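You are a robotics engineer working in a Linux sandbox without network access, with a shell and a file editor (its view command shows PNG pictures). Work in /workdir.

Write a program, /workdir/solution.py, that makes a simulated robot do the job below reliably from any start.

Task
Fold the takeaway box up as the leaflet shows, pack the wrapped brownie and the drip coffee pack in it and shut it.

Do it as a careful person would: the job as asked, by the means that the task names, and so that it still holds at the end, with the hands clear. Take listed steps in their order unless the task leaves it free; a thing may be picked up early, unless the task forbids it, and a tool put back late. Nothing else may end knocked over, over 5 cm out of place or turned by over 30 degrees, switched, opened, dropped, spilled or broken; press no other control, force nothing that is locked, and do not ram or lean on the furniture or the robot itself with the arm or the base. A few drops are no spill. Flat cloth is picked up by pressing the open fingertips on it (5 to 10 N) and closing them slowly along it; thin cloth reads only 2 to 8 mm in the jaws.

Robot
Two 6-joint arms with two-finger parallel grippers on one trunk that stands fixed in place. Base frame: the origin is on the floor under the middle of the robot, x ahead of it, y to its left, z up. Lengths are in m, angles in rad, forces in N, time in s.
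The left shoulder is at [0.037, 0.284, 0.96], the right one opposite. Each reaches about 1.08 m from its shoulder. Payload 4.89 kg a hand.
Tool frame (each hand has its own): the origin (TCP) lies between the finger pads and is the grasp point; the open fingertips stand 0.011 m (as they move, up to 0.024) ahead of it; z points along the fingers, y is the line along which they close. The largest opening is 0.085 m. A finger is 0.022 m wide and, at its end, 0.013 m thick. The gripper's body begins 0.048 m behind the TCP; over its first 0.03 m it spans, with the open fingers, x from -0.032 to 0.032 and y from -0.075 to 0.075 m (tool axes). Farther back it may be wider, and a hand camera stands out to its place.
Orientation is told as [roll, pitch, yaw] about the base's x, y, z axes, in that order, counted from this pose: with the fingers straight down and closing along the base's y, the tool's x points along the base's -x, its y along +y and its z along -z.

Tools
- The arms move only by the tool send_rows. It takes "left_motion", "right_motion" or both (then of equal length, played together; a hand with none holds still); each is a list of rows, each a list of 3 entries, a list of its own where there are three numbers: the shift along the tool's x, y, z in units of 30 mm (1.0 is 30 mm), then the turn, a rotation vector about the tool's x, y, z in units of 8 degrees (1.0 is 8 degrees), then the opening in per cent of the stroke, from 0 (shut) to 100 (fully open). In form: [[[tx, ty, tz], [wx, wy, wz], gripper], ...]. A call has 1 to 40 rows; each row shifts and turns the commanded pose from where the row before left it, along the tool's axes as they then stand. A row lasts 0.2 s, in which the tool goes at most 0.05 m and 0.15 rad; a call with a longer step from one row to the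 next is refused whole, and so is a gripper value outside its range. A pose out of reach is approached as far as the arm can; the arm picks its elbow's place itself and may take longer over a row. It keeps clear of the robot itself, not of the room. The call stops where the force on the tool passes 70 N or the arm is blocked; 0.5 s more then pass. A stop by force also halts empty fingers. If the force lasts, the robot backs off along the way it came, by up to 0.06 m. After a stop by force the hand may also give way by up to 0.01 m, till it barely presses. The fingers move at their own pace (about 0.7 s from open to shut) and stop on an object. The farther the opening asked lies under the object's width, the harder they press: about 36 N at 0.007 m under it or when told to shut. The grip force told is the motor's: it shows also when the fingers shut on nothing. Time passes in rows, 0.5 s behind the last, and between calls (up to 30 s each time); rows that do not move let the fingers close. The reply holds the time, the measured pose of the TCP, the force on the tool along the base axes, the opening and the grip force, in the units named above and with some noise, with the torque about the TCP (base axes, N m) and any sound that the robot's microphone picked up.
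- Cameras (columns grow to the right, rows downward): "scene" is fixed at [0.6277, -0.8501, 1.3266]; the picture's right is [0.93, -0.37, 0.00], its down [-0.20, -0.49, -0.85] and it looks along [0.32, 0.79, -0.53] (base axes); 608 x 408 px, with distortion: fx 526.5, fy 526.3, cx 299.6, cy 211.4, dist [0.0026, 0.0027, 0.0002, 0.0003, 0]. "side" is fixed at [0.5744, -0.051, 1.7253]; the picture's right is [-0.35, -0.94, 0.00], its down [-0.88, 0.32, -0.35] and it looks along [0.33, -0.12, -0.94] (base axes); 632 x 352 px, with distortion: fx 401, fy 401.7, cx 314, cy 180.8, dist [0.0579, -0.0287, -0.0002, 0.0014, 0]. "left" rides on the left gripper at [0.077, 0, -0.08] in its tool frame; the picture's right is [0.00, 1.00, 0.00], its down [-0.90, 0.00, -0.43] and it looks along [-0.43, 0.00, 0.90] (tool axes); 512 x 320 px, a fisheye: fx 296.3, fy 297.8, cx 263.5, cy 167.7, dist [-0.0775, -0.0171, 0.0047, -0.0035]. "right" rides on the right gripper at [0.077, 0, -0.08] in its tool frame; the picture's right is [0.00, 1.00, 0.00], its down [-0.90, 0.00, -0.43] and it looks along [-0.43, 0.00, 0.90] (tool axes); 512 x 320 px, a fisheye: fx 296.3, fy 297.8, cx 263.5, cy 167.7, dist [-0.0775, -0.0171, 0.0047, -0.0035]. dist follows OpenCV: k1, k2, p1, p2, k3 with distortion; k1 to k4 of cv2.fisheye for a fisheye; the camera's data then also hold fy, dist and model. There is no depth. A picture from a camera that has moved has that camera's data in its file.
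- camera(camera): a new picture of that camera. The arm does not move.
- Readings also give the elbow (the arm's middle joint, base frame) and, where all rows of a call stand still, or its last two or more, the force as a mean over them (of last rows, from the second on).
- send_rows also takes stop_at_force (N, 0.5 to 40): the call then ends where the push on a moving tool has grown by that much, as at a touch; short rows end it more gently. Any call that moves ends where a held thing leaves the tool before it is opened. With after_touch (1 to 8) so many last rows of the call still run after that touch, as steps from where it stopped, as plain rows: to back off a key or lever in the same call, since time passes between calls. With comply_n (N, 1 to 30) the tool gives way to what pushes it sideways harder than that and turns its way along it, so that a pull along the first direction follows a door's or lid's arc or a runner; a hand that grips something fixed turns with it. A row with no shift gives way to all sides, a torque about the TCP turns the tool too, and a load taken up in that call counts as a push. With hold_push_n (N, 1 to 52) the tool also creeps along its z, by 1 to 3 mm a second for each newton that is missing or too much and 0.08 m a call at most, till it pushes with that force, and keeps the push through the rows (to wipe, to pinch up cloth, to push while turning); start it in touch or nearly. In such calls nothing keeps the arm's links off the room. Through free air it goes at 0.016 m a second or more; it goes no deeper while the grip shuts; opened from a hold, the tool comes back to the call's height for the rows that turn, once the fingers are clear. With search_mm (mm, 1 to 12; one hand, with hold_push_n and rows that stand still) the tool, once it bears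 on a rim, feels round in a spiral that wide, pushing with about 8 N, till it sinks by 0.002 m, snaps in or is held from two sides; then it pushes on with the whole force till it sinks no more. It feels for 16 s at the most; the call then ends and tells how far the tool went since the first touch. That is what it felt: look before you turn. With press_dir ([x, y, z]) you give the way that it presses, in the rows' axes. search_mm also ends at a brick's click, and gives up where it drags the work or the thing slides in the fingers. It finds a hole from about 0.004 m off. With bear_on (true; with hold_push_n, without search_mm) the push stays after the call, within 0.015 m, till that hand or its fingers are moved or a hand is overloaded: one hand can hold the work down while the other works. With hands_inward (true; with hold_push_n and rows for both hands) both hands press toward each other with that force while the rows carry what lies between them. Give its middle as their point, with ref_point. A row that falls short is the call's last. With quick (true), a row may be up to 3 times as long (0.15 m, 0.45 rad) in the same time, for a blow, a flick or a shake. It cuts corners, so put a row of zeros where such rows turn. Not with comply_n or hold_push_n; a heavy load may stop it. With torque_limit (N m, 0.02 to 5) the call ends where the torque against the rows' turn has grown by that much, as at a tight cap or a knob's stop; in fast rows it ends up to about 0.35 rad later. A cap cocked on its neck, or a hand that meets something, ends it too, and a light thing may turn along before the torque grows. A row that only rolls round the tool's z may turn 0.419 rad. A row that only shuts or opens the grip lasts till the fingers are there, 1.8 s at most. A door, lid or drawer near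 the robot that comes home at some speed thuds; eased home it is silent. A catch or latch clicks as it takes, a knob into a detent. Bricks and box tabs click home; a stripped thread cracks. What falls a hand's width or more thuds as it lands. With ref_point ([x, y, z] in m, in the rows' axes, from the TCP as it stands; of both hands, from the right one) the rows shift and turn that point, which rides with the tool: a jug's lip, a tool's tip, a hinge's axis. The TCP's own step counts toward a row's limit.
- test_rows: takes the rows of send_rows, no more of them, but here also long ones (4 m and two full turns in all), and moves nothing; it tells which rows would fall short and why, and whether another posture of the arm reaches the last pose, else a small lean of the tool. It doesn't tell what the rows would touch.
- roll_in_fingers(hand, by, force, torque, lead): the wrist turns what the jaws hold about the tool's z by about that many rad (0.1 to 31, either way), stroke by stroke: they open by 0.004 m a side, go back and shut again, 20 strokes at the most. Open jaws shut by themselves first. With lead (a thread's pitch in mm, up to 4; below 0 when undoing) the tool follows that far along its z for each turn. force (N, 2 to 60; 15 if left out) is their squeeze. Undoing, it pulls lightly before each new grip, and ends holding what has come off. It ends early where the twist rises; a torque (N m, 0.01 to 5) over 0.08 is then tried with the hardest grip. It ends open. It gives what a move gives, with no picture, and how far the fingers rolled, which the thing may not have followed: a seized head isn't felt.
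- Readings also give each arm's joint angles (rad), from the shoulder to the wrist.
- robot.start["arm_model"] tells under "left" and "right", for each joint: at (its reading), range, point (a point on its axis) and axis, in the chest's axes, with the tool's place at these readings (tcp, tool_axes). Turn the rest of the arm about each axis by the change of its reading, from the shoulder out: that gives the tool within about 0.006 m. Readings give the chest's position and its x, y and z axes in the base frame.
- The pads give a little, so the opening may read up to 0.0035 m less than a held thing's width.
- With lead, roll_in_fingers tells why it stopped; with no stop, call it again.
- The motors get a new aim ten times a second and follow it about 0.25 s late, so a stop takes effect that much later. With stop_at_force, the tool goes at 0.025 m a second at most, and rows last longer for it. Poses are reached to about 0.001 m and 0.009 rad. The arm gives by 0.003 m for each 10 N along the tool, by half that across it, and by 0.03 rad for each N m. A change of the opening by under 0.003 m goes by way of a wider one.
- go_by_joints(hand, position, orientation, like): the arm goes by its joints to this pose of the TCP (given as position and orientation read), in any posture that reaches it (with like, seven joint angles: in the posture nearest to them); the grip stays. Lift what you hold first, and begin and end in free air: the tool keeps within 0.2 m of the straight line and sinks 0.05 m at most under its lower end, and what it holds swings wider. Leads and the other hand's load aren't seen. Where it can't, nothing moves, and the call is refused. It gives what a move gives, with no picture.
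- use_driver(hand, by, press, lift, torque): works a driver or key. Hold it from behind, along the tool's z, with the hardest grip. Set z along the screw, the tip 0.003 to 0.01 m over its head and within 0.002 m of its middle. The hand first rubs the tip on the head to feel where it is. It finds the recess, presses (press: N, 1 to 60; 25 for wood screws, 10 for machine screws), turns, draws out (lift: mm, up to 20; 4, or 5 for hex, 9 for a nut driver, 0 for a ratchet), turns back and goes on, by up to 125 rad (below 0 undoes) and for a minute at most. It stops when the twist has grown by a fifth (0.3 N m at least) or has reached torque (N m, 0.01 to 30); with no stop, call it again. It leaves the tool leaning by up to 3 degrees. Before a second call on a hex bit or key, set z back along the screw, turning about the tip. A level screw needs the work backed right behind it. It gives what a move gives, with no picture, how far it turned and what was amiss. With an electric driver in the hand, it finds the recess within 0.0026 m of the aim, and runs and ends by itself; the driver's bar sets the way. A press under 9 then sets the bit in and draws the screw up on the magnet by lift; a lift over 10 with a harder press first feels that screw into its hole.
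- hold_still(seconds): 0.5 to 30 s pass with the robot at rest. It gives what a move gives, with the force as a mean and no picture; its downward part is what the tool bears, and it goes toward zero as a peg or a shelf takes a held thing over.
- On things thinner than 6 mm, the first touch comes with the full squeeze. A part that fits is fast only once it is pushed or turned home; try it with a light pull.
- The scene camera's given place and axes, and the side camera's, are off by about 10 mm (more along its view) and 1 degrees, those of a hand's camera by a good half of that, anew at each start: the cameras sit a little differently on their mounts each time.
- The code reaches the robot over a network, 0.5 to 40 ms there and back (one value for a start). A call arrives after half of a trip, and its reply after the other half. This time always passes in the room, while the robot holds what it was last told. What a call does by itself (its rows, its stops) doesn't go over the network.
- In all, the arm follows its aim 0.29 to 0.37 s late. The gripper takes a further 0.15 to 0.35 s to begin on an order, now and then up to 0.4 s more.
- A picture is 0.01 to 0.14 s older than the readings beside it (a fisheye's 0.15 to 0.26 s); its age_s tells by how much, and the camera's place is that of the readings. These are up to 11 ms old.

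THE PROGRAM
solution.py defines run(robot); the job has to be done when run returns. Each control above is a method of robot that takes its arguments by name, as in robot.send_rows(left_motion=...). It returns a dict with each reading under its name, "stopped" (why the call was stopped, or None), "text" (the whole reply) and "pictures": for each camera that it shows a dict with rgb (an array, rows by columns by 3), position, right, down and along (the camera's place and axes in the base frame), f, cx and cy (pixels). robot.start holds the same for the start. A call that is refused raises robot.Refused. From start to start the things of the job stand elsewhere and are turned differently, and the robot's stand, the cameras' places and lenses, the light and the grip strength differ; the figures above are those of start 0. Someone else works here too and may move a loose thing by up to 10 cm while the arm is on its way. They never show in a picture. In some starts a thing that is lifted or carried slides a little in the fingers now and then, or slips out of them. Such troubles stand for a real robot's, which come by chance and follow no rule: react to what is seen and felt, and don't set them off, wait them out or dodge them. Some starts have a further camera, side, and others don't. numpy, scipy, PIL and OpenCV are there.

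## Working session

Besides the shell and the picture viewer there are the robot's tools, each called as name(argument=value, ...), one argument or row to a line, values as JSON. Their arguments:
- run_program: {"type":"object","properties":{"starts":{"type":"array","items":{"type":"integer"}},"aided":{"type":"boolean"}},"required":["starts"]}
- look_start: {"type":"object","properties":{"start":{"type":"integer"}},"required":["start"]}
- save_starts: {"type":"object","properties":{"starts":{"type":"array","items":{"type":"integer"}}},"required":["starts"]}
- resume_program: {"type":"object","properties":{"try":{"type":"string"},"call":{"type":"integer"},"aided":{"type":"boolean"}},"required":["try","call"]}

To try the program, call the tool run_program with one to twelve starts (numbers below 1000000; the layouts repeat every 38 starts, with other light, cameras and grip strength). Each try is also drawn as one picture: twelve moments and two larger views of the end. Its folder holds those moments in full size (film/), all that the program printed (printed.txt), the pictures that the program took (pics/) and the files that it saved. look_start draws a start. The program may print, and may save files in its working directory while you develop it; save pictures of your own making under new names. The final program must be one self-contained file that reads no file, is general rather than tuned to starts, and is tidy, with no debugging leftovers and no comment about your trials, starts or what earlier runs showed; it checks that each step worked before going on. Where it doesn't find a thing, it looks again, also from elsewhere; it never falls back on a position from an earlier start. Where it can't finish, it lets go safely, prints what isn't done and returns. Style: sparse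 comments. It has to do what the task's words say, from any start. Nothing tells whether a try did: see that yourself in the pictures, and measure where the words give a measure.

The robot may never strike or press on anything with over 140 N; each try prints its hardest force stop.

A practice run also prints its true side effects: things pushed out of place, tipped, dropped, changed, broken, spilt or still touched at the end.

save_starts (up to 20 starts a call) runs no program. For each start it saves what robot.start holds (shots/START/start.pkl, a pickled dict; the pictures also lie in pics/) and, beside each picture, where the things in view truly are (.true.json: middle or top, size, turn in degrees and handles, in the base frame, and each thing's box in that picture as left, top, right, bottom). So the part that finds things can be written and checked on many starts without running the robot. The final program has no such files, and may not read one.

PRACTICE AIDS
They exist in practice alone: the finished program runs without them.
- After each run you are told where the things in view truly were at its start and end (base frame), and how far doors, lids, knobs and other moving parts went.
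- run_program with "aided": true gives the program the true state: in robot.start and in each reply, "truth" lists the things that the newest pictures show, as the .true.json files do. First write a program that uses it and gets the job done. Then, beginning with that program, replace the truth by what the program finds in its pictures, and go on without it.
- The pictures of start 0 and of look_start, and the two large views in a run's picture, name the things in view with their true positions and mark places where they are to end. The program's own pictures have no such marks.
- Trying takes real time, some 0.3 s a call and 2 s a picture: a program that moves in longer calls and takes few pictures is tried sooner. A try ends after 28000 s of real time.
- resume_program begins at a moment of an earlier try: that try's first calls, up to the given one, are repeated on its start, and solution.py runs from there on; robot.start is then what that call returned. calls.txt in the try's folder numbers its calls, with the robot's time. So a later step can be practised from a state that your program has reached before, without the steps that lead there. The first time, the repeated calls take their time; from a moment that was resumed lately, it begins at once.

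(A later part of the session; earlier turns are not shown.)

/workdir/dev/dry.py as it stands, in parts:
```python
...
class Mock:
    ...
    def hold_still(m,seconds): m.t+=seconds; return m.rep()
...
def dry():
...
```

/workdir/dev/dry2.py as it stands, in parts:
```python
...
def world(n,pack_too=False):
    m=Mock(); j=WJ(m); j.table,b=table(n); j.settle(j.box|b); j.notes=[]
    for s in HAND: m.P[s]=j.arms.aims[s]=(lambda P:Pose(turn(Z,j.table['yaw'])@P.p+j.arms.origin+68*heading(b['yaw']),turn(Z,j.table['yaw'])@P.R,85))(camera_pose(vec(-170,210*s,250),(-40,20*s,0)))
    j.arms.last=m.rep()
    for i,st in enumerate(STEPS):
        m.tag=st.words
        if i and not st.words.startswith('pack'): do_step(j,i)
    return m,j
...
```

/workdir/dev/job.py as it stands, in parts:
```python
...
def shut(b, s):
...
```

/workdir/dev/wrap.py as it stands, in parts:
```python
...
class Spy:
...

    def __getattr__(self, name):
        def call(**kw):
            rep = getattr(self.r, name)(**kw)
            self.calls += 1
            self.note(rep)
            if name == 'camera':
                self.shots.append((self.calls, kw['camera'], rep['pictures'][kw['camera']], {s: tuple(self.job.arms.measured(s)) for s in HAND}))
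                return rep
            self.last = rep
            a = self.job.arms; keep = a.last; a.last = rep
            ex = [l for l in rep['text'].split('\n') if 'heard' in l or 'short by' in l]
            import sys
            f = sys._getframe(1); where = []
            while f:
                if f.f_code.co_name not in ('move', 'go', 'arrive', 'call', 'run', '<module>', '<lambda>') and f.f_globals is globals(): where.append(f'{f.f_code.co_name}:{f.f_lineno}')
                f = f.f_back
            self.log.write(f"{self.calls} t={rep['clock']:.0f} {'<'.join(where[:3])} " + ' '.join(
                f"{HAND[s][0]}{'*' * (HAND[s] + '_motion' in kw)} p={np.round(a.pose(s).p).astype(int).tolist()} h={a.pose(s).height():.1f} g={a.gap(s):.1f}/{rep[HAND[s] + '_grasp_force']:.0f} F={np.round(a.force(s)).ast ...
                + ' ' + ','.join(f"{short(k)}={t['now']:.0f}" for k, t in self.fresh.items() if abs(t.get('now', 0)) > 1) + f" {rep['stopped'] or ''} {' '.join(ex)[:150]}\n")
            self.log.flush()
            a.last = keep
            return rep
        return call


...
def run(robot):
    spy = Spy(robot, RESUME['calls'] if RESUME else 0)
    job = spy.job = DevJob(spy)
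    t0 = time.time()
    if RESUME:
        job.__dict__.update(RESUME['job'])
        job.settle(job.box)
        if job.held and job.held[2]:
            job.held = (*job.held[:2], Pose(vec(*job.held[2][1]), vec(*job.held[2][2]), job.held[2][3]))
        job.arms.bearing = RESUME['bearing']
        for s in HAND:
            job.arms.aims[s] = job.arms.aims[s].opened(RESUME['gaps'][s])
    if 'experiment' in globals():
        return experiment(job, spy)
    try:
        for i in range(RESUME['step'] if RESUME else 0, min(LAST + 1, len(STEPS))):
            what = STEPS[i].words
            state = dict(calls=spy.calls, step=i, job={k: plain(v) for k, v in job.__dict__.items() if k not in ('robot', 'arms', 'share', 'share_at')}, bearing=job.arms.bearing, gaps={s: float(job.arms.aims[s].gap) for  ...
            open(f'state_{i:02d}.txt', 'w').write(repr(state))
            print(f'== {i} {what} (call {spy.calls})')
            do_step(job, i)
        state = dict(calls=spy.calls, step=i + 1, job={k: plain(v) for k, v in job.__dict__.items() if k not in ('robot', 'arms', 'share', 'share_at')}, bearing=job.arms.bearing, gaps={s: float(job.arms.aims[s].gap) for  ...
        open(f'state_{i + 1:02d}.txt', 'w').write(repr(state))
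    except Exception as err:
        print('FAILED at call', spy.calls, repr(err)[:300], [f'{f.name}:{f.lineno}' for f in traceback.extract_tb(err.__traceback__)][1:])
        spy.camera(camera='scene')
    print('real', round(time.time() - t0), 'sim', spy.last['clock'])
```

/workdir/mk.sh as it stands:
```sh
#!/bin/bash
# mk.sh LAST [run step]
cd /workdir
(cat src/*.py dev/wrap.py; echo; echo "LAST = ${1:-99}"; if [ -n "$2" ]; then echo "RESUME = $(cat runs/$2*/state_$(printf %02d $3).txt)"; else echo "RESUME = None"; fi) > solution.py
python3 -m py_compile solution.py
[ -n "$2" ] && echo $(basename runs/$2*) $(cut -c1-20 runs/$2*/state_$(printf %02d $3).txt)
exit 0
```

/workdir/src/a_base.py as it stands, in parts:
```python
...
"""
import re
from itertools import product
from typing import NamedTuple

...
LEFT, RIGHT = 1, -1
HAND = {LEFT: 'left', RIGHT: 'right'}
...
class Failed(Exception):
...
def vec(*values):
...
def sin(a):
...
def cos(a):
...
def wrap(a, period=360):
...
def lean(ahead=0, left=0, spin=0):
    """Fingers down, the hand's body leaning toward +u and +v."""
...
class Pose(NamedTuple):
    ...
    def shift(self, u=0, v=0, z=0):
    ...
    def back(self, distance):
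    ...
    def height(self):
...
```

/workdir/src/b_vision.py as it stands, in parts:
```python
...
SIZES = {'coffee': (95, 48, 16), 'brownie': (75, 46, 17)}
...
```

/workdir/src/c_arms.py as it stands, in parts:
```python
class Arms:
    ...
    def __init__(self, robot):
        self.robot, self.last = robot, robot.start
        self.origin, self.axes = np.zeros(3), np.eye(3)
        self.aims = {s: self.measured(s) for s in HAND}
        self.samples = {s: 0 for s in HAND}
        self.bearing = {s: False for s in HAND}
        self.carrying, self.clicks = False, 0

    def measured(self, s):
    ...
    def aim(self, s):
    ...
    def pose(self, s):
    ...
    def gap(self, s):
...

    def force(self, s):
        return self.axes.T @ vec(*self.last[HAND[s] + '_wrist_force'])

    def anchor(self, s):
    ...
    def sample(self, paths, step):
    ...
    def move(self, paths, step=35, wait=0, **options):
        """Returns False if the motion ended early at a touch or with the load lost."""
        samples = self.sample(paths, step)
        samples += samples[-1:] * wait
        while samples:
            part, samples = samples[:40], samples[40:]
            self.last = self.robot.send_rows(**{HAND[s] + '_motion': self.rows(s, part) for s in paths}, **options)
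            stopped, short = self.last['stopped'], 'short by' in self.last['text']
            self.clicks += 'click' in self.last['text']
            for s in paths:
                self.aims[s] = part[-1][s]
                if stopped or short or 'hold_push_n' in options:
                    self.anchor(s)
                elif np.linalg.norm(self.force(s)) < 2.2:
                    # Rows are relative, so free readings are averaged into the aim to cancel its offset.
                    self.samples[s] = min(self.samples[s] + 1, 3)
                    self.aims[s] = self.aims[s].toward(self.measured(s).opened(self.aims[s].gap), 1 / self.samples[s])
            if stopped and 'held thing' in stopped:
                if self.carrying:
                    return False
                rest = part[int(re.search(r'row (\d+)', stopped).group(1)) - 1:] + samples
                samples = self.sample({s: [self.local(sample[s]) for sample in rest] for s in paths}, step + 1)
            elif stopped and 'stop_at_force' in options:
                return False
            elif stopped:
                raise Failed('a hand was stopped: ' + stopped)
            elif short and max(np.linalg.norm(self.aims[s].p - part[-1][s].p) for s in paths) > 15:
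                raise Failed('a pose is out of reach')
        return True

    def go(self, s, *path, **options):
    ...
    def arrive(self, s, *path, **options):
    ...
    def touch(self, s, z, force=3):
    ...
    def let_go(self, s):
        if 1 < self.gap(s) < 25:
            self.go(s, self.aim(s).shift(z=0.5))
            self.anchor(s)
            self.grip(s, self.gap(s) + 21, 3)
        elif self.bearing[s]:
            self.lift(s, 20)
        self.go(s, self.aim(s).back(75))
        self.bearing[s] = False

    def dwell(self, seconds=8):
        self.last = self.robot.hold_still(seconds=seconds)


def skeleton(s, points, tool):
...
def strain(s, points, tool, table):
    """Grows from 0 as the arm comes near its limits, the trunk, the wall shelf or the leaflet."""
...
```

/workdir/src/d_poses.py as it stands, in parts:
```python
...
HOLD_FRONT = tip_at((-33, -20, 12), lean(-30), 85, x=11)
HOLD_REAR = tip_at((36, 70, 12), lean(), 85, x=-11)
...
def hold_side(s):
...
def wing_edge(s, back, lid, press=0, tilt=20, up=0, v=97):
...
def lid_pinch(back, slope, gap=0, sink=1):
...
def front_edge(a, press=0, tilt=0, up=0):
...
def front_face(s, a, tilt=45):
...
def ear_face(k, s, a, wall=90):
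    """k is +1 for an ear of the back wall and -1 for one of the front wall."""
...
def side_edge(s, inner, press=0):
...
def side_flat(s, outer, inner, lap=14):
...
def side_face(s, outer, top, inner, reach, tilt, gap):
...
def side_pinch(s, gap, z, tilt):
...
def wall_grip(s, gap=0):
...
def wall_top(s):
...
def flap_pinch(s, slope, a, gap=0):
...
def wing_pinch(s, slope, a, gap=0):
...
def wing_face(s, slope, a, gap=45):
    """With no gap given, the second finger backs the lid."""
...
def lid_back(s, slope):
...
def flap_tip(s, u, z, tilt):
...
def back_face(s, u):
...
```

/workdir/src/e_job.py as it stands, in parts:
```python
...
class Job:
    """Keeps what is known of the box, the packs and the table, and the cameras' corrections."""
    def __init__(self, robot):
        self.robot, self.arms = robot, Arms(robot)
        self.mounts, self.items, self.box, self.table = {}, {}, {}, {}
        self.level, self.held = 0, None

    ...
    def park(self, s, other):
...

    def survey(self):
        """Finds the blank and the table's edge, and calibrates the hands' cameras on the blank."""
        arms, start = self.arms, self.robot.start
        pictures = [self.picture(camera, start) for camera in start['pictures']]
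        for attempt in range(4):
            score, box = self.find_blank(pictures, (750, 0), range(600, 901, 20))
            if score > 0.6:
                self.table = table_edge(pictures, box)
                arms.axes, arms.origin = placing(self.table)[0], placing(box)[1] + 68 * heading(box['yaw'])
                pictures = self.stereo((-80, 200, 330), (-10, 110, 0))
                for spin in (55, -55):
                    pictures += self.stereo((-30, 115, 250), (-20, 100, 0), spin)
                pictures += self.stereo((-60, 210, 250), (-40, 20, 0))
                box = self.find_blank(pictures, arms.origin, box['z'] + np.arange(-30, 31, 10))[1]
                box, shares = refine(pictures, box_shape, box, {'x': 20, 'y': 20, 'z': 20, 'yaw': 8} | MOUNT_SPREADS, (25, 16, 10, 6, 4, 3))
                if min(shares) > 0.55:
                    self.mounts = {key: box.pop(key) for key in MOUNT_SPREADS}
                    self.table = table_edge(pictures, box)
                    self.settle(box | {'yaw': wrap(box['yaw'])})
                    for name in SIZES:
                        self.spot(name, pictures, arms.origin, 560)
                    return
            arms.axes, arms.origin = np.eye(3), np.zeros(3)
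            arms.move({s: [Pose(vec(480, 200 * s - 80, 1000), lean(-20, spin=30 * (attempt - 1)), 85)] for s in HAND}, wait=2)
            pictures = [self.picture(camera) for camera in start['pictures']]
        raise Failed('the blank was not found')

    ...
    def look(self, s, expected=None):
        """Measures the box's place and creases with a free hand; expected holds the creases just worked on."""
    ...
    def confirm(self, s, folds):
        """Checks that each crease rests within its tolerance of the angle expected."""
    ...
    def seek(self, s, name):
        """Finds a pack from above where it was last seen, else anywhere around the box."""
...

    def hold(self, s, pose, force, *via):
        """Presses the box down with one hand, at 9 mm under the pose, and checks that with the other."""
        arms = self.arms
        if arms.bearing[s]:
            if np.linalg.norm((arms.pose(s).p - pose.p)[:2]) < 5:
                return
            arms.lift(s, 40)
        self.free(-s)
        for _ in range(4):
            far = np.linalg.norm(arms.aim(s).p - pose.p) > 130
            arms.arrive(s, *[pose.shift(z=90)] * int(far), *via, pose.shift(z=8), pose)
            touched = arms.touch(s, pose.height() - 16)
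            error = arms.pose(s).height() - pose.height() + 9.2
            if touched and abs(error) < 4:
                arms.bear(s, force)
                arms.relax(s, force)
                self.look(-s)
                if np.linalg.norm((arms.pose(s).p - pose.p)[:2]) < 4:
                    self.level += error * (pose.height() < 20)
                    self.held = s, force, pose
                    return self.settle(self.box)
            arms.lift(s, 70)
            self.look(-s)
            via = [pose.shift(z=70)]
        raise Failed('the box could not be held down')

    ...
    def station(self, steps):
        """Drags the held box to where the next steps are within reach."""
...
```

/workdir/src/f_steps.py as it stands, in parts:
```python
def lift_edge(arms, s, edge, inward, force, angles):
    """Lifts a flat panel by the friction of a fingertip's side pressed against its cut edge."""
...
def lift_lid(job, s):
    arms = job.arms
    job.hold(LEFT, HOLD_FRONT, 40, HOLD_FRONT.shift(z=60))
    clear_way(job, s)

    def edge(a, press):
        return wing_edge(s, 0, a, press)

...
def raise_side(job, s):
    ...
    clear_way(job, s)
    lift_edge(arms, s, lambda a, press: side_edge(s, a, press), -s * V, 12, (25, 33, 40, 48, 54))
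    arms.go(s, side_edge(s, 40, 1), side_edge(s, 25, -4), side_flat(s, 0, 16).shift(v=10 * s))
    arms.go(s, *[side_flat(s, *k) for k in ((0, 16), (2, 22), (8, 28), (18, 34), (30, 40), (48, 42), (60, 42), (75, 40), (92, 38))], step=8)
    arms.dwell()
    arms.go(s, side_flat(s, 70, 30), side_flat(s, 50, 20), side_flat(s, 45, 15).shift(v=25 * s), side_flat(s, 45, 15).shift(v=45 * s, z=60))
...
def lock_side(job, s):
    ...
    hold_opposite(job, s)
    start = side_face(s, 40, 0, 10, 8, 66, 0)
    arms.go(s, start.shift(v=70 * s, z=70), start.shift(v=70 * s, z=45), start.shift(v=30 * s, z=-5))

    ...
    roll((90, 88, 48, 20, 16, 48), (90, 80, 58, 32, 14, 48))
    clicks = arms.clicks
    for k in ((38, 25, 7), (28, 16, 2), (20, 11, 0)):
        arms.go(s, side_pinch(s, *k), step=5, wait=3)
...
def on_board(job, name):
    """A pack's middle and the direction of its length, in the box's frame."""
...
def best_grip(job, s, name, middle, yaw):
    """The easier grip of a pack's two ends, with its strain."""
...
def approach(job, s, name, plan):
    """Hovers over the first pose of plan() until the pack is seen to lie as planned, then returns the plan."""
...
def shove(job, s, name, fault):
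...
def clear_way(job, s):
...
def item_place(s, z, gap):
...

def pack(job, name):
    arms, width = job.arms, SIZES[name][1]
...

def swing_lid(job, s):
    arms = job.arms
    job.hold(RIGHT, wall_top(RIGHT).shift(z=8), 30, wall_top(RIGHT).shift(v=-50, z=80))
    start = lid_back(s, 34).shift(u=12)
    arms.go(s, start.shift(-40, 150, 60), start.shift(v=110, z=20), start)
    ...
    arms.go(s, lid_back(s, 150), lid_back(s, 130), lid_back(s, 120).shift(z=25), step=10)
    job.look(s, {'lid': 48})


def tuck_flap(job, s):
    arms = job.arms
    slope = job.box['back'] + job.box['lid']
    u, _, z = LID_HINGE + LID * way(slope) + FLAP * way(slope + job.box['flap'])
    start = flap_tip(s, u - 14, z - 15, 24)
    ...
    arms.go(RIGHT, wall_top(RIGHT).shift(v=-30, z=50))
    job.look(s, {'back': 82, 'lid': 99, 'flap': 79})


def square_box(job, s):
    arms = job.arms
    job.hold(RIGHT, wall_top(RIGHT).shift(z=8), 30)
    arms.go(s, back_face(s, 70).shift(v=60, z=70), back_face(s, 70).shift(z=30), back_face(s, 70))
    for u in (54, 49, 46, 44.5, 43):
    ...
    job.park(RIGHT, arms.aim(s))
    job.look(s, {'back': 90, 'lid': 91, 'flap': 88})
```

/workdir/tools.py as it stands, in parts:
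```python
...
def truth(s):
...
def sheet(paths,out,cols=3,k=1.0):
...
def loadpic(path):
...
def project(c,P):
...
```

```bash
cd /workdir; grep -il "brok" runs/*/printed.txt runs/*/calls.txt 2>/dev/null | head; grep -H "^grip" runs/*/printed.txt | head -40; cat tools.py | head -60
```

```text
runs/052_start2/printed.txt:grip e(0,0,0) F(0,1,11) H-1 oL=90 eBL=89 eFL=89 tR=1 tL=89 B=91 F=91 iL=92 wL=1 lid=-44 (-1,-2) 2 
runs/054_start2/printed.txt:grip e(0,0,0) F(-3,2,14) H0 oL=90 eBL=89 eFL=89 tR=1 tL=83 B=91 F=91 iL=97 wL=1 lid=-44 (-2,-1) 2 
runs/055_start2/printed.txt:grip e(0,0,0) F(-3,3,12) H-1 lid=-44 (1,0) 2 
runs/055_start2/printed.txt:grip e(0,0,0) F(-2,2,13) H0 lid=-18 (0,0) 2 
runs/056_start2/printed.txt:grip e(0,0,0) F(-3,2,12) H0 lid=-44 (1,1) 2 
runs/056_start2/printed.txt:grip e(0,0,0) F(-2,-1,10) H-1 lid=-54 (0,2) 2 
runs/057_start2/printed.txt:grip 0.0475 2.3
runs/057_start2/printed.txt:grip 0.0417 2.1
runs/059_start2/printed.txt:grip 0.0466 4.9 [ 0.8  4.3 16.9]
runs/059_start2/printed.txt:grip 0.0413 2.3 [-0.5  0.9  2.3]
runs/069_start2/printed.txt:grip 47.300000000000004 22.2
runs/069_start2/printed.txt:grip 47.300000000000004 21.5
runs/069_start2/printed.txt:grip 40.9 2.8
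runs/069_start2/printed.txt:grip 40.9 2.2
import json, pickle, glob, os
import numpy as np, cv2
from PIL import Image
def truth(s):
    d={}
    for f in glob.glob(f'shots/{s}/pics/*.true.json'):
        for t in json.load(open(f))['things']: d[t['name']]=t
    return d
def up(path,out,k=2,crop=None):
    im=Image.open(path)
    if crop: im=im.crop(crop)
    im.resize((int(im.width*k),int(im.height*k)),Image.LANCZOS).save(out)
def sheet(paths,out,cols=3,k=1.0):
    ims=[Image.open(p).convert('RGB') if isinstance(p,str) else Image.fromarray(p) for p in paths]
    w=max(i.width for i in ims); h=max(i.height for i in ims)
    w=int(w*k);h=int(h*k)
    S=Image.new('RGB',(w*cols,h*((len(ims)+cols-1)//cols)))
    for n,i in enumerate(ims):
        S.paste(i.resize((int(i.width*k),int(i.height*k)),Image.LANCZOS),(n%cols*w,n//cols*h))
    S.save(out)
def loadpic(path):
    c=json.load(open(path.replace('.png','.json')))
    for k in ('position','right','down','along','dist'): c[k]=np.array(c[k],float)
    c['rgb']=np.array(Image.open(path).convert('RGB'))
    return c
def project(c,P):
    P=np.asarray(P,float); d=P-c['position']
    x,y,z=d@c['right'],d@c['down'],d@c['along']
    k=c['dist']
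    if c['model']=='fisheye':
        r=np.hypot(x,y)+1e-12; t=np.arctan2(r,z); t2=t*t
        s=t*(1+t2*(k[0]+t2*(k[1]+t2*(k[2]+t2*k[3]))))/r
        s=np.where(t<1.15,s,1e3)
        a,b=x*s,y*s
    else:
        a,b=x/z,y/z; r2=a*a+b*b; s=1+r2*(k[0]+r2*(k[1]+r2*k[4]))
        a,b=a*s+2*k[2]*a*b+k[3]*(r2+2*a*a), b*s+k[2]*(r2+2*b*b)+2*k[3]*a*b
    return np.stack([c['f']*a+c['cx'],c['fy']*b+c['cy']],-1)
def ortho(c,o,ex,ey,xr,yr,res):
    xs=np.arange(xr[0],xr[1],res); ys=np.arange(yr[0],yr[1],res)
    P=np.asarray(o)+xs[None,:,None]*np.asarray(ex)+ys[:,None,None]*np.asarray(ey)
    uv=project(c,P).astype(np.float32)
    return cv2.remap(c['rgb'],uv[...,0],uv[...,1],cv2.INTER_CUBIC)
def grid(im,xr,yr,res,st=0.01):
    im=im.copy()
    o=im.copy()
    for x in np.arange(np.ceil(xr[0]/st)*st,xr[1],st):
        i=int(round((x-xr[0])/res)); cv2.line(o,(i,0),(i,im.shape[0]),(0,0,255),1)
    for y in np.arange(np.ceil(yr[0]/st)*st,yr[1],st):
        i=int(round((y-yr[0])/res)); cv2.line(o,(0,i),(im.shape[1],i),(0,0,255),1)
    im=cv2.addWeighted(im,0.75,o,0.25,0)
    for x in np.arange(np.ceil(xr[0]/st/2)*st*2,xr[1],2*st):
        cv2.putText(im,'%d'%round(x*1000),(int((x-xr[0])/res)-10,12),0,0.4,(255,255,255),1)
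    for y in np.arange(np.ceil(yr[0]/st/2)*st*2,yr[1],2*st):
        cv2.putText(im,'%d'%round(y*1000),(0,int((y-yr[0])/res)+4),0,0.4,(255,255,255),1)
    return im
```

```bash
cd /workdir; grep -n "camera" runs/069_start2/calls.txt | tail -18; ls runs/069_start2/pics/*.png | tail -22 | xargs -n1 basename | tr '\n' ' '
```

```text
296:296 576.4 s camera
312:312 621.5 s camera
318:318 631.7 s camera
321:321 634.7 s camera
327:327 646.7 s camera
333:333 655.6 s camera
335:335 659.1 s camera
338:338 664.0 s camera
341:341 668.2 s camera
344:344 670.2 s camera
350:350 683.4 s camera
356:356 692.5 s camera
358:358 695.8 s camera
366:366 711.0 s camera
372:372 732.1 s camera
387:387 766.5 s camera
394:394 776.1 s camera
407:407 798.6 s camera
296_right.png 307_right.png 325_right.png 335_left.png 341_left.png 358_left.png 364_right.png 367_right.png 374_right.png 380_right.png 382_right.png 385_left.png 388_left.png 391_left.png 398_left.png 404_left.png 406_left.png 415_left.png 421_left.png 437_left.png 444_left.png 458_left.png 
```

```bash
cd /workdir; python3 - <<'E'
import tools
d='runs/069_start2/pics/'
tools.sheet([d+n+'.png' for n in '367_right 374_right 380_right 382_right 391_left 398_left 404_left 406_left 421_left 437_left 444_left 458_left'.split()],'v/pack.png',3,1.0)
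E
```

```text
(no output)
```

View /workdir/v/pack.png

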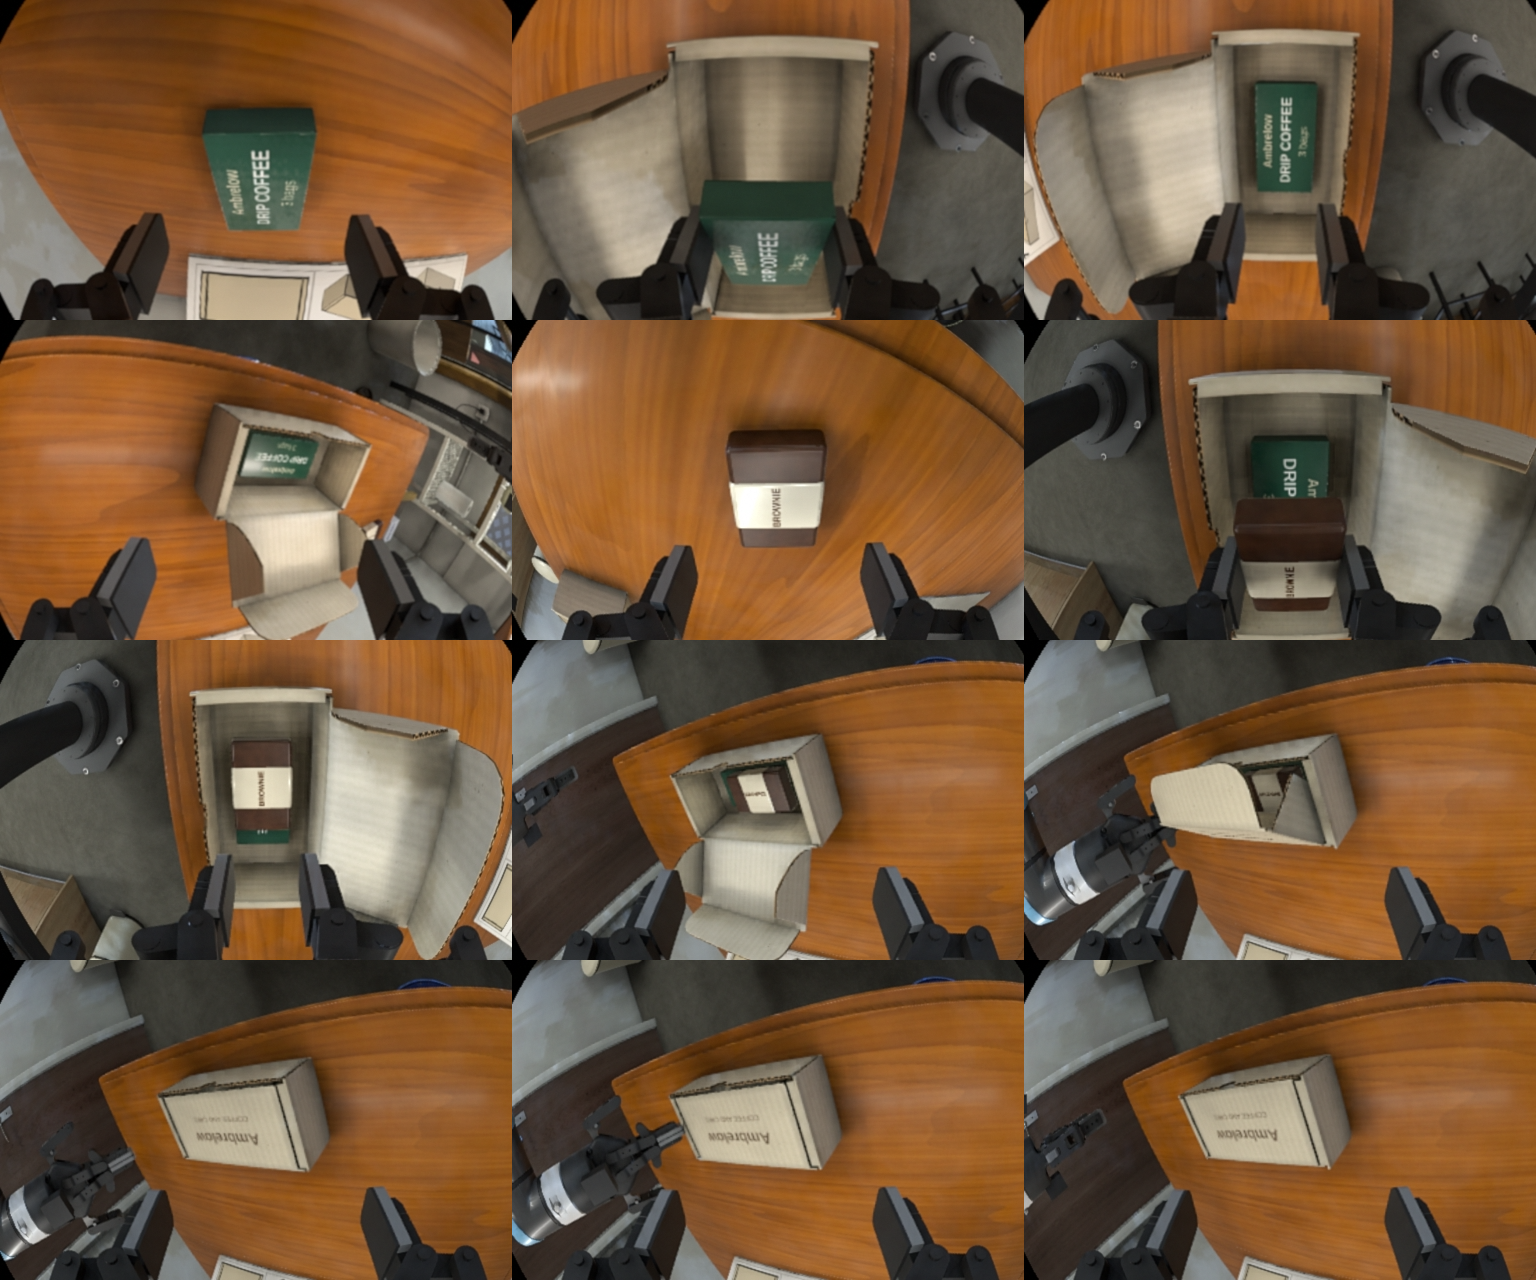

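```bash
cd /workdir; cat dev/S.py | head -30; python3 - <<'E'
import sys; sys.path[:0]=['/workdir','/workdir/dev']
import tools, numpy as np, glob, cv2
from itertools import product
res={'coffee':[], 'brownie':[], 'box':[]}
for n in range(38):
    T=tools.truth(n)
    for f in glob.glob(f'shots/{n}/pics/*.png'):
        if not ('left' in f or 'right' in f): continue
        c=tools.loadpic(f)
        for k,t in T.items():
            name='coffee' if 'coffee' in k else 'brownie' if 'brownie' in k else 'box' if k=='takeaway box' else None
            if not name: continue
            y=np.radians(t['yaw']); L,W=(0.04,0.018) if name=='coffee' else (0.033,0.018) if name=='brownie' else (0.035,0.035)
            P=np.array([[t['centre'][0]+a*np.cos(y)-b*np.sin(y),t['centre'][1]+a*np.sin(y)+b*np.cos(y),0.765 if name!='box' else 0.751] for a,b in product(np.linspace(-L,L,15),np.linspace(-W,W,7))])
            uv=tools.project(c,P)
            if (uv<5).any() or (uv[:,0]>505).any() or (uv[:,1]>215).any(): continue
            px=c['rgb'][uv[:,1].astype(int),uv[:,0].astype(int)].astype(float)+3
            r=px[:,1]/px[:,0]
            res[name].append((n,*np.percentile(r,(10,25,50,75,90))))
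for k,v in res.items():
    v=np.array(v); print(k,len(v)); 
    if len(v): print(' min',v[:,1:].min(0).round(2),'\n med',np.median(v[:,1:],0).round(2),'\n max',v[:,1:].max(0).round(2))
E
```

```text
import sys,types,glob,os
S=sys.modules[__name__]
for _f in sorted(glob.glob('/workdir/src/*.py')): exec(compile(open(_f).read(),_f,'exec'),S.__dict__)
coffee 0
brownie 2
 min [0.74 0.79 0.86 0.95 0.96] 
 med [0.77 0.82 0.87 0.96 0.97] 
 max [0.81 0.85 0.87 0.98 0.99]
box 32
 min [0.86 0.87 0.87 0.87 0.87] 
 med [0.93 0.93 0.94 0.95 0.95] 
 max [1. 1. 1. 1. 1.]
```

```bash
cd /workdir; python3 - <<'E'
import sys; sys.path[:0]=['/workdir','/workdir/dev']
import tools, numpy as np, glob, cv2
from itertools import product
res={'coffee':[], 'brownie':[], 'box':[]}
for n in range(38):
    T=tools.truth(n)
    for f in glob.glob(f'shots/{n}/pics/*.png'):
        if ('left' in f or 'right' in f): continue
        c=tools.loadpic(f)
        for k,t in T.items():
            name='coffee' if 'coffee' in k else 'brownie' if 'brownie' in k else 'box' if k=='takeaway box' else None
            if not name: continue
            y=np.radians(t['yaw']); L,W=(0.03,0.012) if name=='coffee' else (0.03,0.012) if name=='brownie' else (0.03,0.03)
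            P=np.array([[t['centre'][0]+a*np.cos(y)-b*np.sin(y),t['centre'][1]+a*np.sin(y)+b*np.cos(y),0.765 if name!='box' else 0.751] for a,b in product(np.linspace(-L,L,15),np.linspace(-W,W,7))])
            uv=tools.project(c,P)
            if (uv<5).any() or (uv[:,0]>c['rgb'].shape[1]-5).any() or (uv[:,1]>c['rgb'].shape[0]-5).any(): continue
            px=c['rgb'][uv[:,1].astype(int),uv[:,0].astype(int)].astype(float)+3
            r=px[:,1]/px[:,0]
            res[name].append((n,*np.percentile(r,(10,25,50,75,90))))
for k,v in res.items():
    v=np.array(v); print(k,len(v)); 
    if len(v): print(' p10',np.percentile(v[:,1:],10,0).round(2),'\n med',np.median(v[:,1:],0).round(2),'\n p90',np.percentile(v[:,1:],90,0).round(2))
for n in ('374_right','380_right','398_left','404_left'):
    c=tools.loadpic(f'runs/069_start2/pics/{n}.png')
    P=np.array([[0.704+a,-0.039+b,0.748+0.025] for a,b in product(np.linspace(-.036,.036,30),np.linspace(-.07,.07,50))])
    uv=tools.project(c,P); ok=(uv[:,1]<319)
    px=cv2.GaussianBlur(c['rgb'].astype(np.float32),(0,0),0.6)[uv[ok,1].astype(int),uv[ok,0].astype(int)]+3
    print(n,np.percentile(px[:,1]/px[:,0],(2,5,10,15,25,50,60,75,85,95)).round(2))
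E
```

```text
coffee 76
 p10 [0.58 0.61 1.03 1.16 1.25] 
 med [1.1  1.16 1.29 1.49 1.62] 
 p90 [1.18 1.27 1.53 1.73 1.82]
brownie 76
 p10 [0.56 0.58 0.61 0.85 0.91] 
 med [0.64 0.72 0.88 0.94 0.95] 
 p90 [0.75 0.8  0.93 0.99 1.  ]
box 76
 p10 [0.89 0.89 0.89 0.9  0.9 ] 
 med [0.91 0.92 0.92 0.92 0.92] 
 p90 [0.95 0.95 0.95 0.96 0.96]
374_right [0.88 0.88 0.88 0.89 0.89 1.03 1.15 1.28 1.44 1.47]
380_right [0.86 0.87 0.88 0.88 0.89 0.9  1.05 1.43 1.6  1.68]
398_left [0.61 0.64 0.65 0.67 0.71 0.93 0.94 0.95 1.15 1.72]
404_left [0.71 0.72 0.75 0.82 0.9  0.93 0.93 0.94 0.96 1.23]
```

```bash
cd /workdir; cp -r src dev/src_069b; python3 - <<'E'
import re
def sub(p,a,b,n=1):
    s=open(p).read(); assert s.count(a)>=1,(p,a); open(p,'w').write(s.replace(a,b) if n==0 else s.replace(a,b,n))
c='src/c_arms.py'
sub(c,"""        self.carrying, self.clicks = False, 0
""","""        self.carrying, self.clicks = False, 0
""")
sub(c,"""    def force(self, s):
""","""    def gripping(self, s):
        return self.gap(s) > 1 and self.last[HAND[s] + '_grasp_force'] > 0.8

    def force(self, s):
""")
sub(c,'''"""Returns False if the motion ended early at a touch or with the load lost."""''','''"""Returns False if the motion ended early at a touch."""''')
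sub(c,"""            if stopped and 'held thing' in stopped:
                if self.carrying:
                    return False
                rest""","""            if self.carrying and not any(map(self.gripping, paths)):
                raise Failed('the pack slipped out of the fingers')
            if stopped and 'held thing' in stopped:
                rest""")
sub(c,"""        if 1 < self.gap(s) < 25:
            self.go(s, self.aim(s).shift(z=0.5))
            self.anchor(s)
            self.grip(s, self.gap(s) + 21, 3)
""","""        if self.gripping(s):
            self.go(s, self.aim(s).shift(z=0.5))
            self.anchor(s)
            if self.gap(s) > 30:
                self.touch(s, 3)
            self.grip(s, self.gap(s) + (21 if self.gap(s) < 30 else 8), 3)
""")
sub(c,"""        self.last = self.robot.hold_still(seconds=seconds)
""","""        self.last = self.robot.hold_still(seconds=seconds)
        self.clicks += 'click' in self.last['text']
""")
e='src/e_job.py'
sub(e,"self.level, self.held = 0, None","self.level, self.held, self.locks = 0, None, {}")
sub(e,"""    def hold(self, s, pose, force, *via):""","""    def withdraw(self):
        \"\"\"Lets go with both hands, the holding one last, and takes them away from the box.\"\"\"
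        arms = self.arms
        arms.carrying = False
        for s in sorted(HAND, key=arms.bearing.get):
            arms.anchor(s)
            with suppress(Failed, self.robot.Refused):
                if self.box and arms.pose(s).height() < 140:
                    arms.let_go(s)
                    arms.go(s, arms.aim(s).shift(v=60 * s, z=max(150 - arms.aim(s).height(), 0)))
                if self.box:
                    self.park(s, arms.aim(-s))
            arms.bearing[s] = False

    def hold(self, s, pose, force, *via):""")
sub('src/a_base.py',"import re\n","import re\nfrom contextlib import suppress\n")
f='src/f_steps.py'
s=open(f).read()
s=re.sub(r"    job\.confirm\(s, .*\n","",s)
open(f,'w').write(s)
sub(f,"""    clear_way(job, s)

    def edge(a, press):""","""    if job.box['back'] + job.box['lid'] > 45:
        return
    clear_way(job, s)

    def edge(a, press):""")
sub(f,"""    lift_edge(arms, s, lambda a, press: side_edge(s, a, press), -s * V, 12, (25, 33, 40, 48, 54))
    arms.go(s, side_edge(s, 40, 1), side_edge(s, 25, -4), side_flat(s, 0, 16).shift(v=10 * s))
    arms.go(s, *[side_flat(s, *k) for k in ((0, 16), (2, 22), (8, 28), (18, 34), (30, 40), (48, 42), (60, 42), (75, 40), (92, 38))], step=8)
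""","""    if job.box['outer', s] + job.box['inner', s] < 25:
        lift_edge(arms, s, lambda a, press: side_edge(s, a, press), -s * V, 12, (25, 33, 40, 48, 54))
        arms.go(s, side_edge(s, 40, 1), side_edge(s, 25, -4))
    else:
        arms.go(s, side_flat(s, 0, 16).shift(v=10 * s, z=130))
    arms.go(s, side_flat(s, 0, 16).shift(v=10 * s))
    arms.go(s, *[side_flat(s, *k) for k in ((0, 16), (2, 22), (8, 28), (18, 34), (30, 40), (48, 42), (60, 42), (75, 40), (92, 38))], step=8)
""")
sub(f,"    clicks = arms.clicks\n","    clicks = job.locks.setdefault(s, arms.clicks)\n")
s=open(f).read()
i,j=s.index('def pack(job, name):'),s.index('def swing_lid')
s=s[:i]+'''def packed(job, s, name):
    """Whether the pack's colour shows on the box's floor."""
    arms = job.arms
    arms.go(s, item_place(s, 143, 30), wait=2)
    picture = job.picture(HAND[s])
    job.park(s, wall_top(-s).shift(z=90))
    floor = arms.origin + vec(*product(range(-36, 37, 2), range(-70, 71, 2), [25])) @ arms.axes.T
    hue = sample(picture.green / picture.red, picture.project(floor)[None])
    return np.mean(hue > 1.15 if name == 'coffee' else hue < 0.88 * min(np.median(hue), 1)) > 0.05


def pick(job, name):
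    """Returns the hand that has the pack."""
    arms = job.arms
    s = LEFT if on_board(job, name)[0][1] > 0 else RIGHT
    job.seek(s, name)
    for _ in range(3):
        if job.strain(s, best_grip(job, s, name, *on_board(job, name))[1]) > 1:
            shove(job, s, name, lambda middle, yaw: 3 * job.strain(s, best_grip(job, s, name, middle, yaw)[1]))
    grip, = approach(job, s, name, lambda: best_grip(job, s, name, *on_board(job, name))[1:])
    arms.go(s, grip.shift(z=25))
    if arms.go(s, grip, step=5, stop_at_force=4) or arms.pose(s).height() < 6:
        arms.grip(s, SIZES[name][1] - 5, 5)
    if not arms.gripping(s):
        raise Failed(f'the {name} was missed')
    del job.items[name]
    return s


def pack(job, name):
    arms = job.arms
    if name not in job.items:
        if packed(job, LEFT, name):
            return
        if not any(job.seek(s, name) for s in HAND):
            raise Failed(f'the {name} was not found')
    s = pick(job, name)
    held, arms.carrying = arms.aim(s), True
    over = item_place(s, 125, held.gap)
    beside = over.shift(v=140 * s)
    half_way = Pose((held.p + beside.p) / 2 * (1, 1, 0) + 105 * Z, lean(), held.gap)
    arms.arrive(s, held.shift(z=35), half_way, beside, over, item_place(s, 85, held.gap), step=25)
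    if not arms.go(s, item_place(s, 47, held.gap), step=4, stop_at_force=2.5) and arms.pose(s).height() > 70:
        arms.go(s, over, beside, half_way, held.shift(z=35), step=25)
        raise Failed(f'the {name} did not go into the box')
    arms.carrying = False
    arms.grip(s, SIZES[name][1] + 4, 5)
    arms.go(s, arms.aim(s).shift(z=6), step=6)
    arms.grip(s, 30)
    if not packed(job, s, name):
        raise Failed(f'the {name} is not in the box')
    job.look(s)
    job.park(s, wall_top(-s).shift(z=90))


'''+s[j:]
open(f,'w').write(s)
sub(f,"    job.look(s, {'lid': 48})\n","")
sub(f,"    job.look(s, {'back': 82, 'lid': 99, 'flap': 79})\n","")
sub(f,"    job.look(s, {'back': 90, 'lid': 91, 'flap': 88})\n","")
sub(f,"""    job.hold(RIGHT, wall_top(RIGHT).shift(z=8), 30, wall_top(RIGHT).shift(v=-50, z=80))
""","""    hold_rim(job)
""")
sub(f,"""    job.hold(RIGHT, wall_top(RIGHT).shift(z=8), 30)
""","""    hold_rim(job)
""")
sub(f,"""    slope = job.box['back'] + job.box['lid']
    u, _, z""","""    hold_rim(job)
    slope = job.box['back'] + job.box['lid']
    u, _, z""")
sub(f,"""def swing_lid(job, s):""","""def hold_rim(job):
    job.hold(RIGHT, wall_top(RIGHT).shift(z=8), 30, wall_top(RIGHT).shift(v=-50, z=80))


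def swing_lid(job, s):""")
open('src/g_run.py','w').write('''ANY = 180


class Step(NamedTuple):
    """s is the working hand, folds maps creases to their angle and tolerance afterwards,
    hold is the other hand's pose, and poses are those that are hardest to reach."""
    words: str
    action: object
    s: int
    folds: dict = {}
    hold: Pose = None
    poses: tuple = ()


def both(*key, angle, tolerance):
    return {(*key, s): (angle, tolerance) for s in HAND}


def ear_step(s):
    starts = [ear_face(k, s, -50).shift(9 * k, v * s, z) for k in (1, -1) for v, z in ((60, 60), (35, 0))]
    return Step(f'fold the {HAND[s]} ears', fold_ears, s, {('ear', k, s): (90, 25) for k in (1, -1)},
                hold_side(-s), (*starts, hold_side(s).shift(z=95)))


def side_steps(s, hold):
    return (Step(f'raise the {HAND[s]} side', raise_side, s, {('outer', s): (50, 18), ('top', s): (5, 40), ('inner', s): (20, 40)},
                 hold, (side_flat(s, 92, 38), side_edge(s, 0).shift(z=120))),
            Step(f'lock the {HAND[s]} side', lock_side, s, {('outer', s): (90, 10), ('top', s): (85, ANY), ('inner', s): (95, ANY)},
                 hold, (side_face(s, 40, 0, 10, 8, 66, 0).shift(v=70 * s, z=70), side_pinch(s, 28, 16, 2))))


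def wing_step(s):
    return Step(f'fold the {HAND[s]} wing', fold_wing, s, {'lid': (-52, 25), ('wing', s): (95, 15)},
                wall_grip(-s), (wing_face(s, 44, 28).back(30), wing_pinch(s, 44, 90), wing_pinch(s, 44, 0).shift(-30, 100 * s, 20)))


STEPS = (
    Step('find the blank', lambda job, s: job.survey(), RIGHT),
    Step('hold the blank', hold_blank, RIGHT),
    Step('lift the lid', lift_lid, RIGHT, {'back': (22, 20), 'lid': (40, 18)},
         HOLD_FRONT, (wing_edge(RIGHT, 0, 0, -9).shift(z=30), wing_edge(RIGHT, 30, 30, 0, 35).shift(15, -70, 60))),
    Step('raise the back wall', raise_back, RIGHT, {'back': (80, 18), 'lid': (-40, 25)} | both('ear', 1, angle=-30, tolerance=ANY),
         HOLD_FRONT, (lid_pinch(20, 60).shift(-20, -130, 20), lid_pinch(75, 48), lid_pinch(75, 48).shift(-10, -90, 10))),
    Step('raise the front wall', raise_front, RIGHT, {'front': (88, 16)} | both('ear', -1, angle=-30, tolerance=ANY),
         HOLD_REAR, (front_edge(0).shift(z=30), front_edge(40))),
    ear_step(RIGHT), ear_step(LEFT),
    Step('square the walls', square_walls, LEFT, {'front': (90, 10), 'back': (90, 10)}, hold_side(RIGHT),
         (*[wing_edge(LEFT, 78, -45, -20, 35, 16).shift(v=v) for v in (0, 70)],
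          front_face(LEFT, 60, 25).shift(u=-10), front_face(LEFT, 60, 25).shift(-10, 110, 60))),
    *side_steps(LEFT, hold_side(RIGHT)), *side_steps(RIGHT, wall_grip(LEFT)),
    Step('fold the flap', fold_flap, RIGHT, {'lid': (-48, 25), 'flap': (56, 20)}, wall_grip(LEFT), (flap_pinch(RIGHT, 47, 0).shift(v=-60),)),
    wing_step(RIGHT), wing_step(LEFT),
    Step('free the tray', free_tray, LEFT, {}, wall_top(RIGHT),
         (*[lid_back(LEFT, 34).shift(12, v, 20) for v in (0, 110)], flap_tip(LEFT, -50, 90, 24), back_face(LEFT, 70).shift(z=50))),
    Step('pack the coffee', lambda job, s: pack(job, 'coffee'), RIGHT),
    Step('pack the brownie', lambda job, s: pack(job, 'brownie'), LEFT),
    Step('swing the lid over', swing_lid, LEFT, {'lid': (48, 25)}),
    Step('tuck the flap in', tuck_flap, LEFT, {'back': (86, 10), 'lid': (94, 12), 'flap': (85, 15)} | both('wing', angle=93, tolerance=15)),
    Step('square the box', square_box, LEFT, {'back': (90, 5), 'lid': (90, 7), 'flap': (88, 15)}))


def do_step(job, index, again):
    step = STEPS[index]
    if again and job.box:
        job.look(step.s, {key: job.box[key] for key in step.folds})
    if step.poses and any(job.arms.bearing.values()):
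        job.station([later for later in STEPS[index:] if later.poses])
    step.action(job, step.s)
    if step.folds:
        job.confirm(step.s, step.folds)


def attempt(job, index):
    for count in range(4):
        try:
            do_step(job, index, count > 0)
            return True
        except (Failed, job.robot.Refused) as trouble:
            print(f'While trying to {STEPS[index].words}: {trouble}')
            job.withdraw()
    return False


def run(robot):
    job = Job(robot)
    for index in range(len(STEPS)):
        if not attempt(job, index):
            print('Not done: ' + ', '.join(step.words for step in STEPS[index:]))
            return
    job.withdraw()
    print('The box is folded, packed and shut.')
''')
w='dev/wrap.py'
sub(w,"""            do_step(job, i)
""","""            if not attempt(job, i):
                raise Failed('gave up')
""")
sub(w,"""    def __getattr__(self, name):
""","""    def __getattr__(self, name):
        if name == 'Refused':
            return self.r.Refused

""")
sub(w,"""    def survey(self):""","""    def withdraw(self):
        import sys
        err = sys.exc_info()[1]
        print('   withdraw at call', self.robot.calls, [f'{f.name}:{f.lineno}' for f in traceback.extract_tb(err.__traceback__)][2:] if err else '')
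        self.robot.camera(camera='scene')
        self.fails = getattr(self, 'fails', 0) + 1
        if self.fails > 5:
            raise RuntimeError('too many')
        super().withdraw()

    def survey(self):""")
E
sed -n 1,60p dev/dry.py
```

```text
"""Kinematic dry run with the real steps: logs both hands' poses (box frame) per row."""
import sys,inspect; sys.path[:0]=['/workdir','/workdir/dev']
import S
from S import *
class Mock:
    def __init__(m):
        m.P={s:Pose(vec(-110,260*s,150),lean(),85) for s in HAND}; m.log=[]; m.tag=''; m.start=m.rep(); m.t=0; m.floor=2.8
    def rep(m,stop=None):
        r=dict(stopped=stop,text='click')
        for s,h in HAND.items():
            p=m.P[s]; r.update({h+'_position':p.p/1e3,h+'_orientation':Rotation.from_matrix(p.R@UPRIGHT.T).as_euler('xyz'),h+'_opening':p.gap/1e3,h+'_wrist_force':[0,0,0],h+'_grasp_force':3})
        return r
    def hold_still(m,seconds): m.t+=seconds; return m.rep()
    def send_rows(m,left_motion=None,right_motion=None,**kw):
        rows={s:r for s,r in ((1,left_motion),(-1,right_motion)) if r}; m.t+=.6
        f=sys._getframe(1)
        while f.f_code.co_name in ('move','go','arrive','touch','grip','lift','push','bear','roll'): f=f.f_back
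        for i in range(len(next(iter(rows.values())))):
            m.t+=.2
            for s,r in rows.items():
                p=m.P[s]; m.P[s]=Pose(p.p+p.R@np.array(r[i][0])*30,p.R@Rotation.from_rotvec(np.array(r[i][1])*np.radians(8)).as_matrix(),r[i][2]*.85)
            m.log.append((m.tag,dict(m.P),tuple(rows),f'{f.f_code.co_name}:{f.f_lineno}'))
        return m.rep()
class DJ(Job):
    def __init__(j,m):
        super().__init__(m); j.settle(dict.fromkeys(CREASES,0)|dict(x=0,y=0,z=0,yaw=0))
    def strain(j,s,p): return 0
    def vantage(j,s,eye,target,spin=0): return camera_pose(eye,target,spin,85)
    def look(j,s,exp=None,*a): j.box|=exp or {}; j.arms.go(s,j.view(s),wait=2); return j.box
    def pinch(j,s,*a): j.arms.grip(s,0)
    def station(j,*a): pass
def touch(self,s,z,force=3): self.go(s,self.aim(s).at_height(z+6.8),step=3); return True
Arms.touch=touch
def lift_edge(arms,s,edge,inward,force,angles):
    start=edge(0,-9).shift(z=6); arms.go(s,start.shift(z=110),start.shift(z=30),start,*[edge(a,3) for a in (0,8,20,*angles)],step=15)
S.lift_edge=lift_edge
def dry():
    m=Mock(); j=DJ(m)
    for s in HAND: j.look(s)
    m.log.clear()
    for what,step,*args in STEPS[2:]:
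        m.tag=what
        if not what.startswith('pack'): step(j,*args)
    return m
def skeleton(s,points,tool):
    base=SHOULDER*(1,s,1); wrist=points-242*tool-base
    bearing=np.arctan2(wrist[...,1],wrist[...,0])+s*np.arcsin(133/np.maximum(np.hypot(wrist[...,0],wrist[...,1]),133))
    side=np.stack([-np.sin(bearing),np.cos(bearing),0*bearing],-1); link=unit(np.cross(tool,side)); inw=-s*side
    end=wrist-99.7*link-133*inw; span=np.linalg.norm(end,axis=-1,keepdims=True); along=(span**2+425**2-392**2)/(2*span)
    elbow=unit(end)*along+np.cross(unit(end),side)*np.sqrt(np.maximum(425**2-along**2,0))
    segs={'upper':(138*inw,elbow+138*inw,45),'elbow':(elbow-10*inw,elbow+160*inw,60),'fore':(elbow+7*inw,end+7*inw,40),'w1':(end-15*inw,end+133*inw,42),'w2':(end+133*inw-15*link,wrist,42),'hand':(wrist-15*tool,wrist+160*tool,42)}
    return {k:(np.linspace(a,b,9)+base,r) for k,(a,b,r) in segs.items()}
def clearance(L,R):
    return {(a,b):np.linalg.norm(A[:,None]-B[None],axis=-1).min((0,1))-ra-rb for a,(A,ra) in L.items() for b,(B,rb) in R.items() if (a,b)!=('hand','hand')}
def at(box,pose):
    Q,O=placing(box); return O+Q@pose.p,Q@pose.R[:,2]
if __name__=='__main__':
    m=dry(); print(len(m.log),m.t)
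    box=dict(x=576,y=-207,z=748,yaw=31)
    for t,P,_,w in m.log:
```

```bash
cd /workdir; python3 - <<'E'
def sub(p,a,b,n=1):
    s=open(p).read(); assert s.count(a)>=1,(p,a); open(p,'w').write(s.replace(a,b) if n==0 else s.replace(a,b,n))
f='src/f_steps.py'
sub(f,"    clicks = job.locks.setdefault(s, arms.clicks)\n","")
sub(f,"    start = side_face(s, 40, 0, 10, 8, 66, 0)\n","    clicks = job.locks.setdefault(s, arms.clicks)\n    start = side_face(s, 40, 0, 10, 8, 66, 0)\n")
sub('src/g_run.py','angle=-30','angle=-35',0)
sub('dev/dry.py',"h+'_grasp_force':3}","h+'_grasp_force':3*(p.gap<25)}")
sub('dev/dry.py',"r=dict(stopped=stop,text='click')","r=dict(stopped=stop,text='click')")
sub('dev/dry2.py',"do_step(j,i)","do_step(j,i,False)")
E
./mk.sh; python3 dev/dry2.py 1 0
```

```text
start 1 17s raise the back:[106, 40],-26 fold the left :[94, 20],-2 square the wal:[82, 40],-8 raise the left:[94, 100],-14 lock the left :[82, 40],-8 lock the right:[106, 40],-26 fold the left :[118, 0],22
     fold the left ears fold_ear:101 (1,) strain 2.6 clear 189 ('hand', 'w2')
     fold the left ears fold_ear:102 (1,) strain 1.9 clear 232 ('hand', 'w2')
     fold the left ears fold_ear:104 (1,) strain 1.4 clear 225 ('hand', 'w2')
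     square the walls square_walls:120 (1,) strain 0.0 clear 18 ('hand', 'w2')
     square the walls square_walls:121 (1,) strain 0.0 clear 20 ('hand', 'w2')
     square the walls square_walls:122 (1,) strain 0.0 clear 20 ('hand', 'w2')
     fold the left wing look:29 (1,) strain 0.0 clear 21 ('hand', 'elbow')
start 0 10s lift the lid:[82, 0],-8 fold the left :[94, 40],16
```

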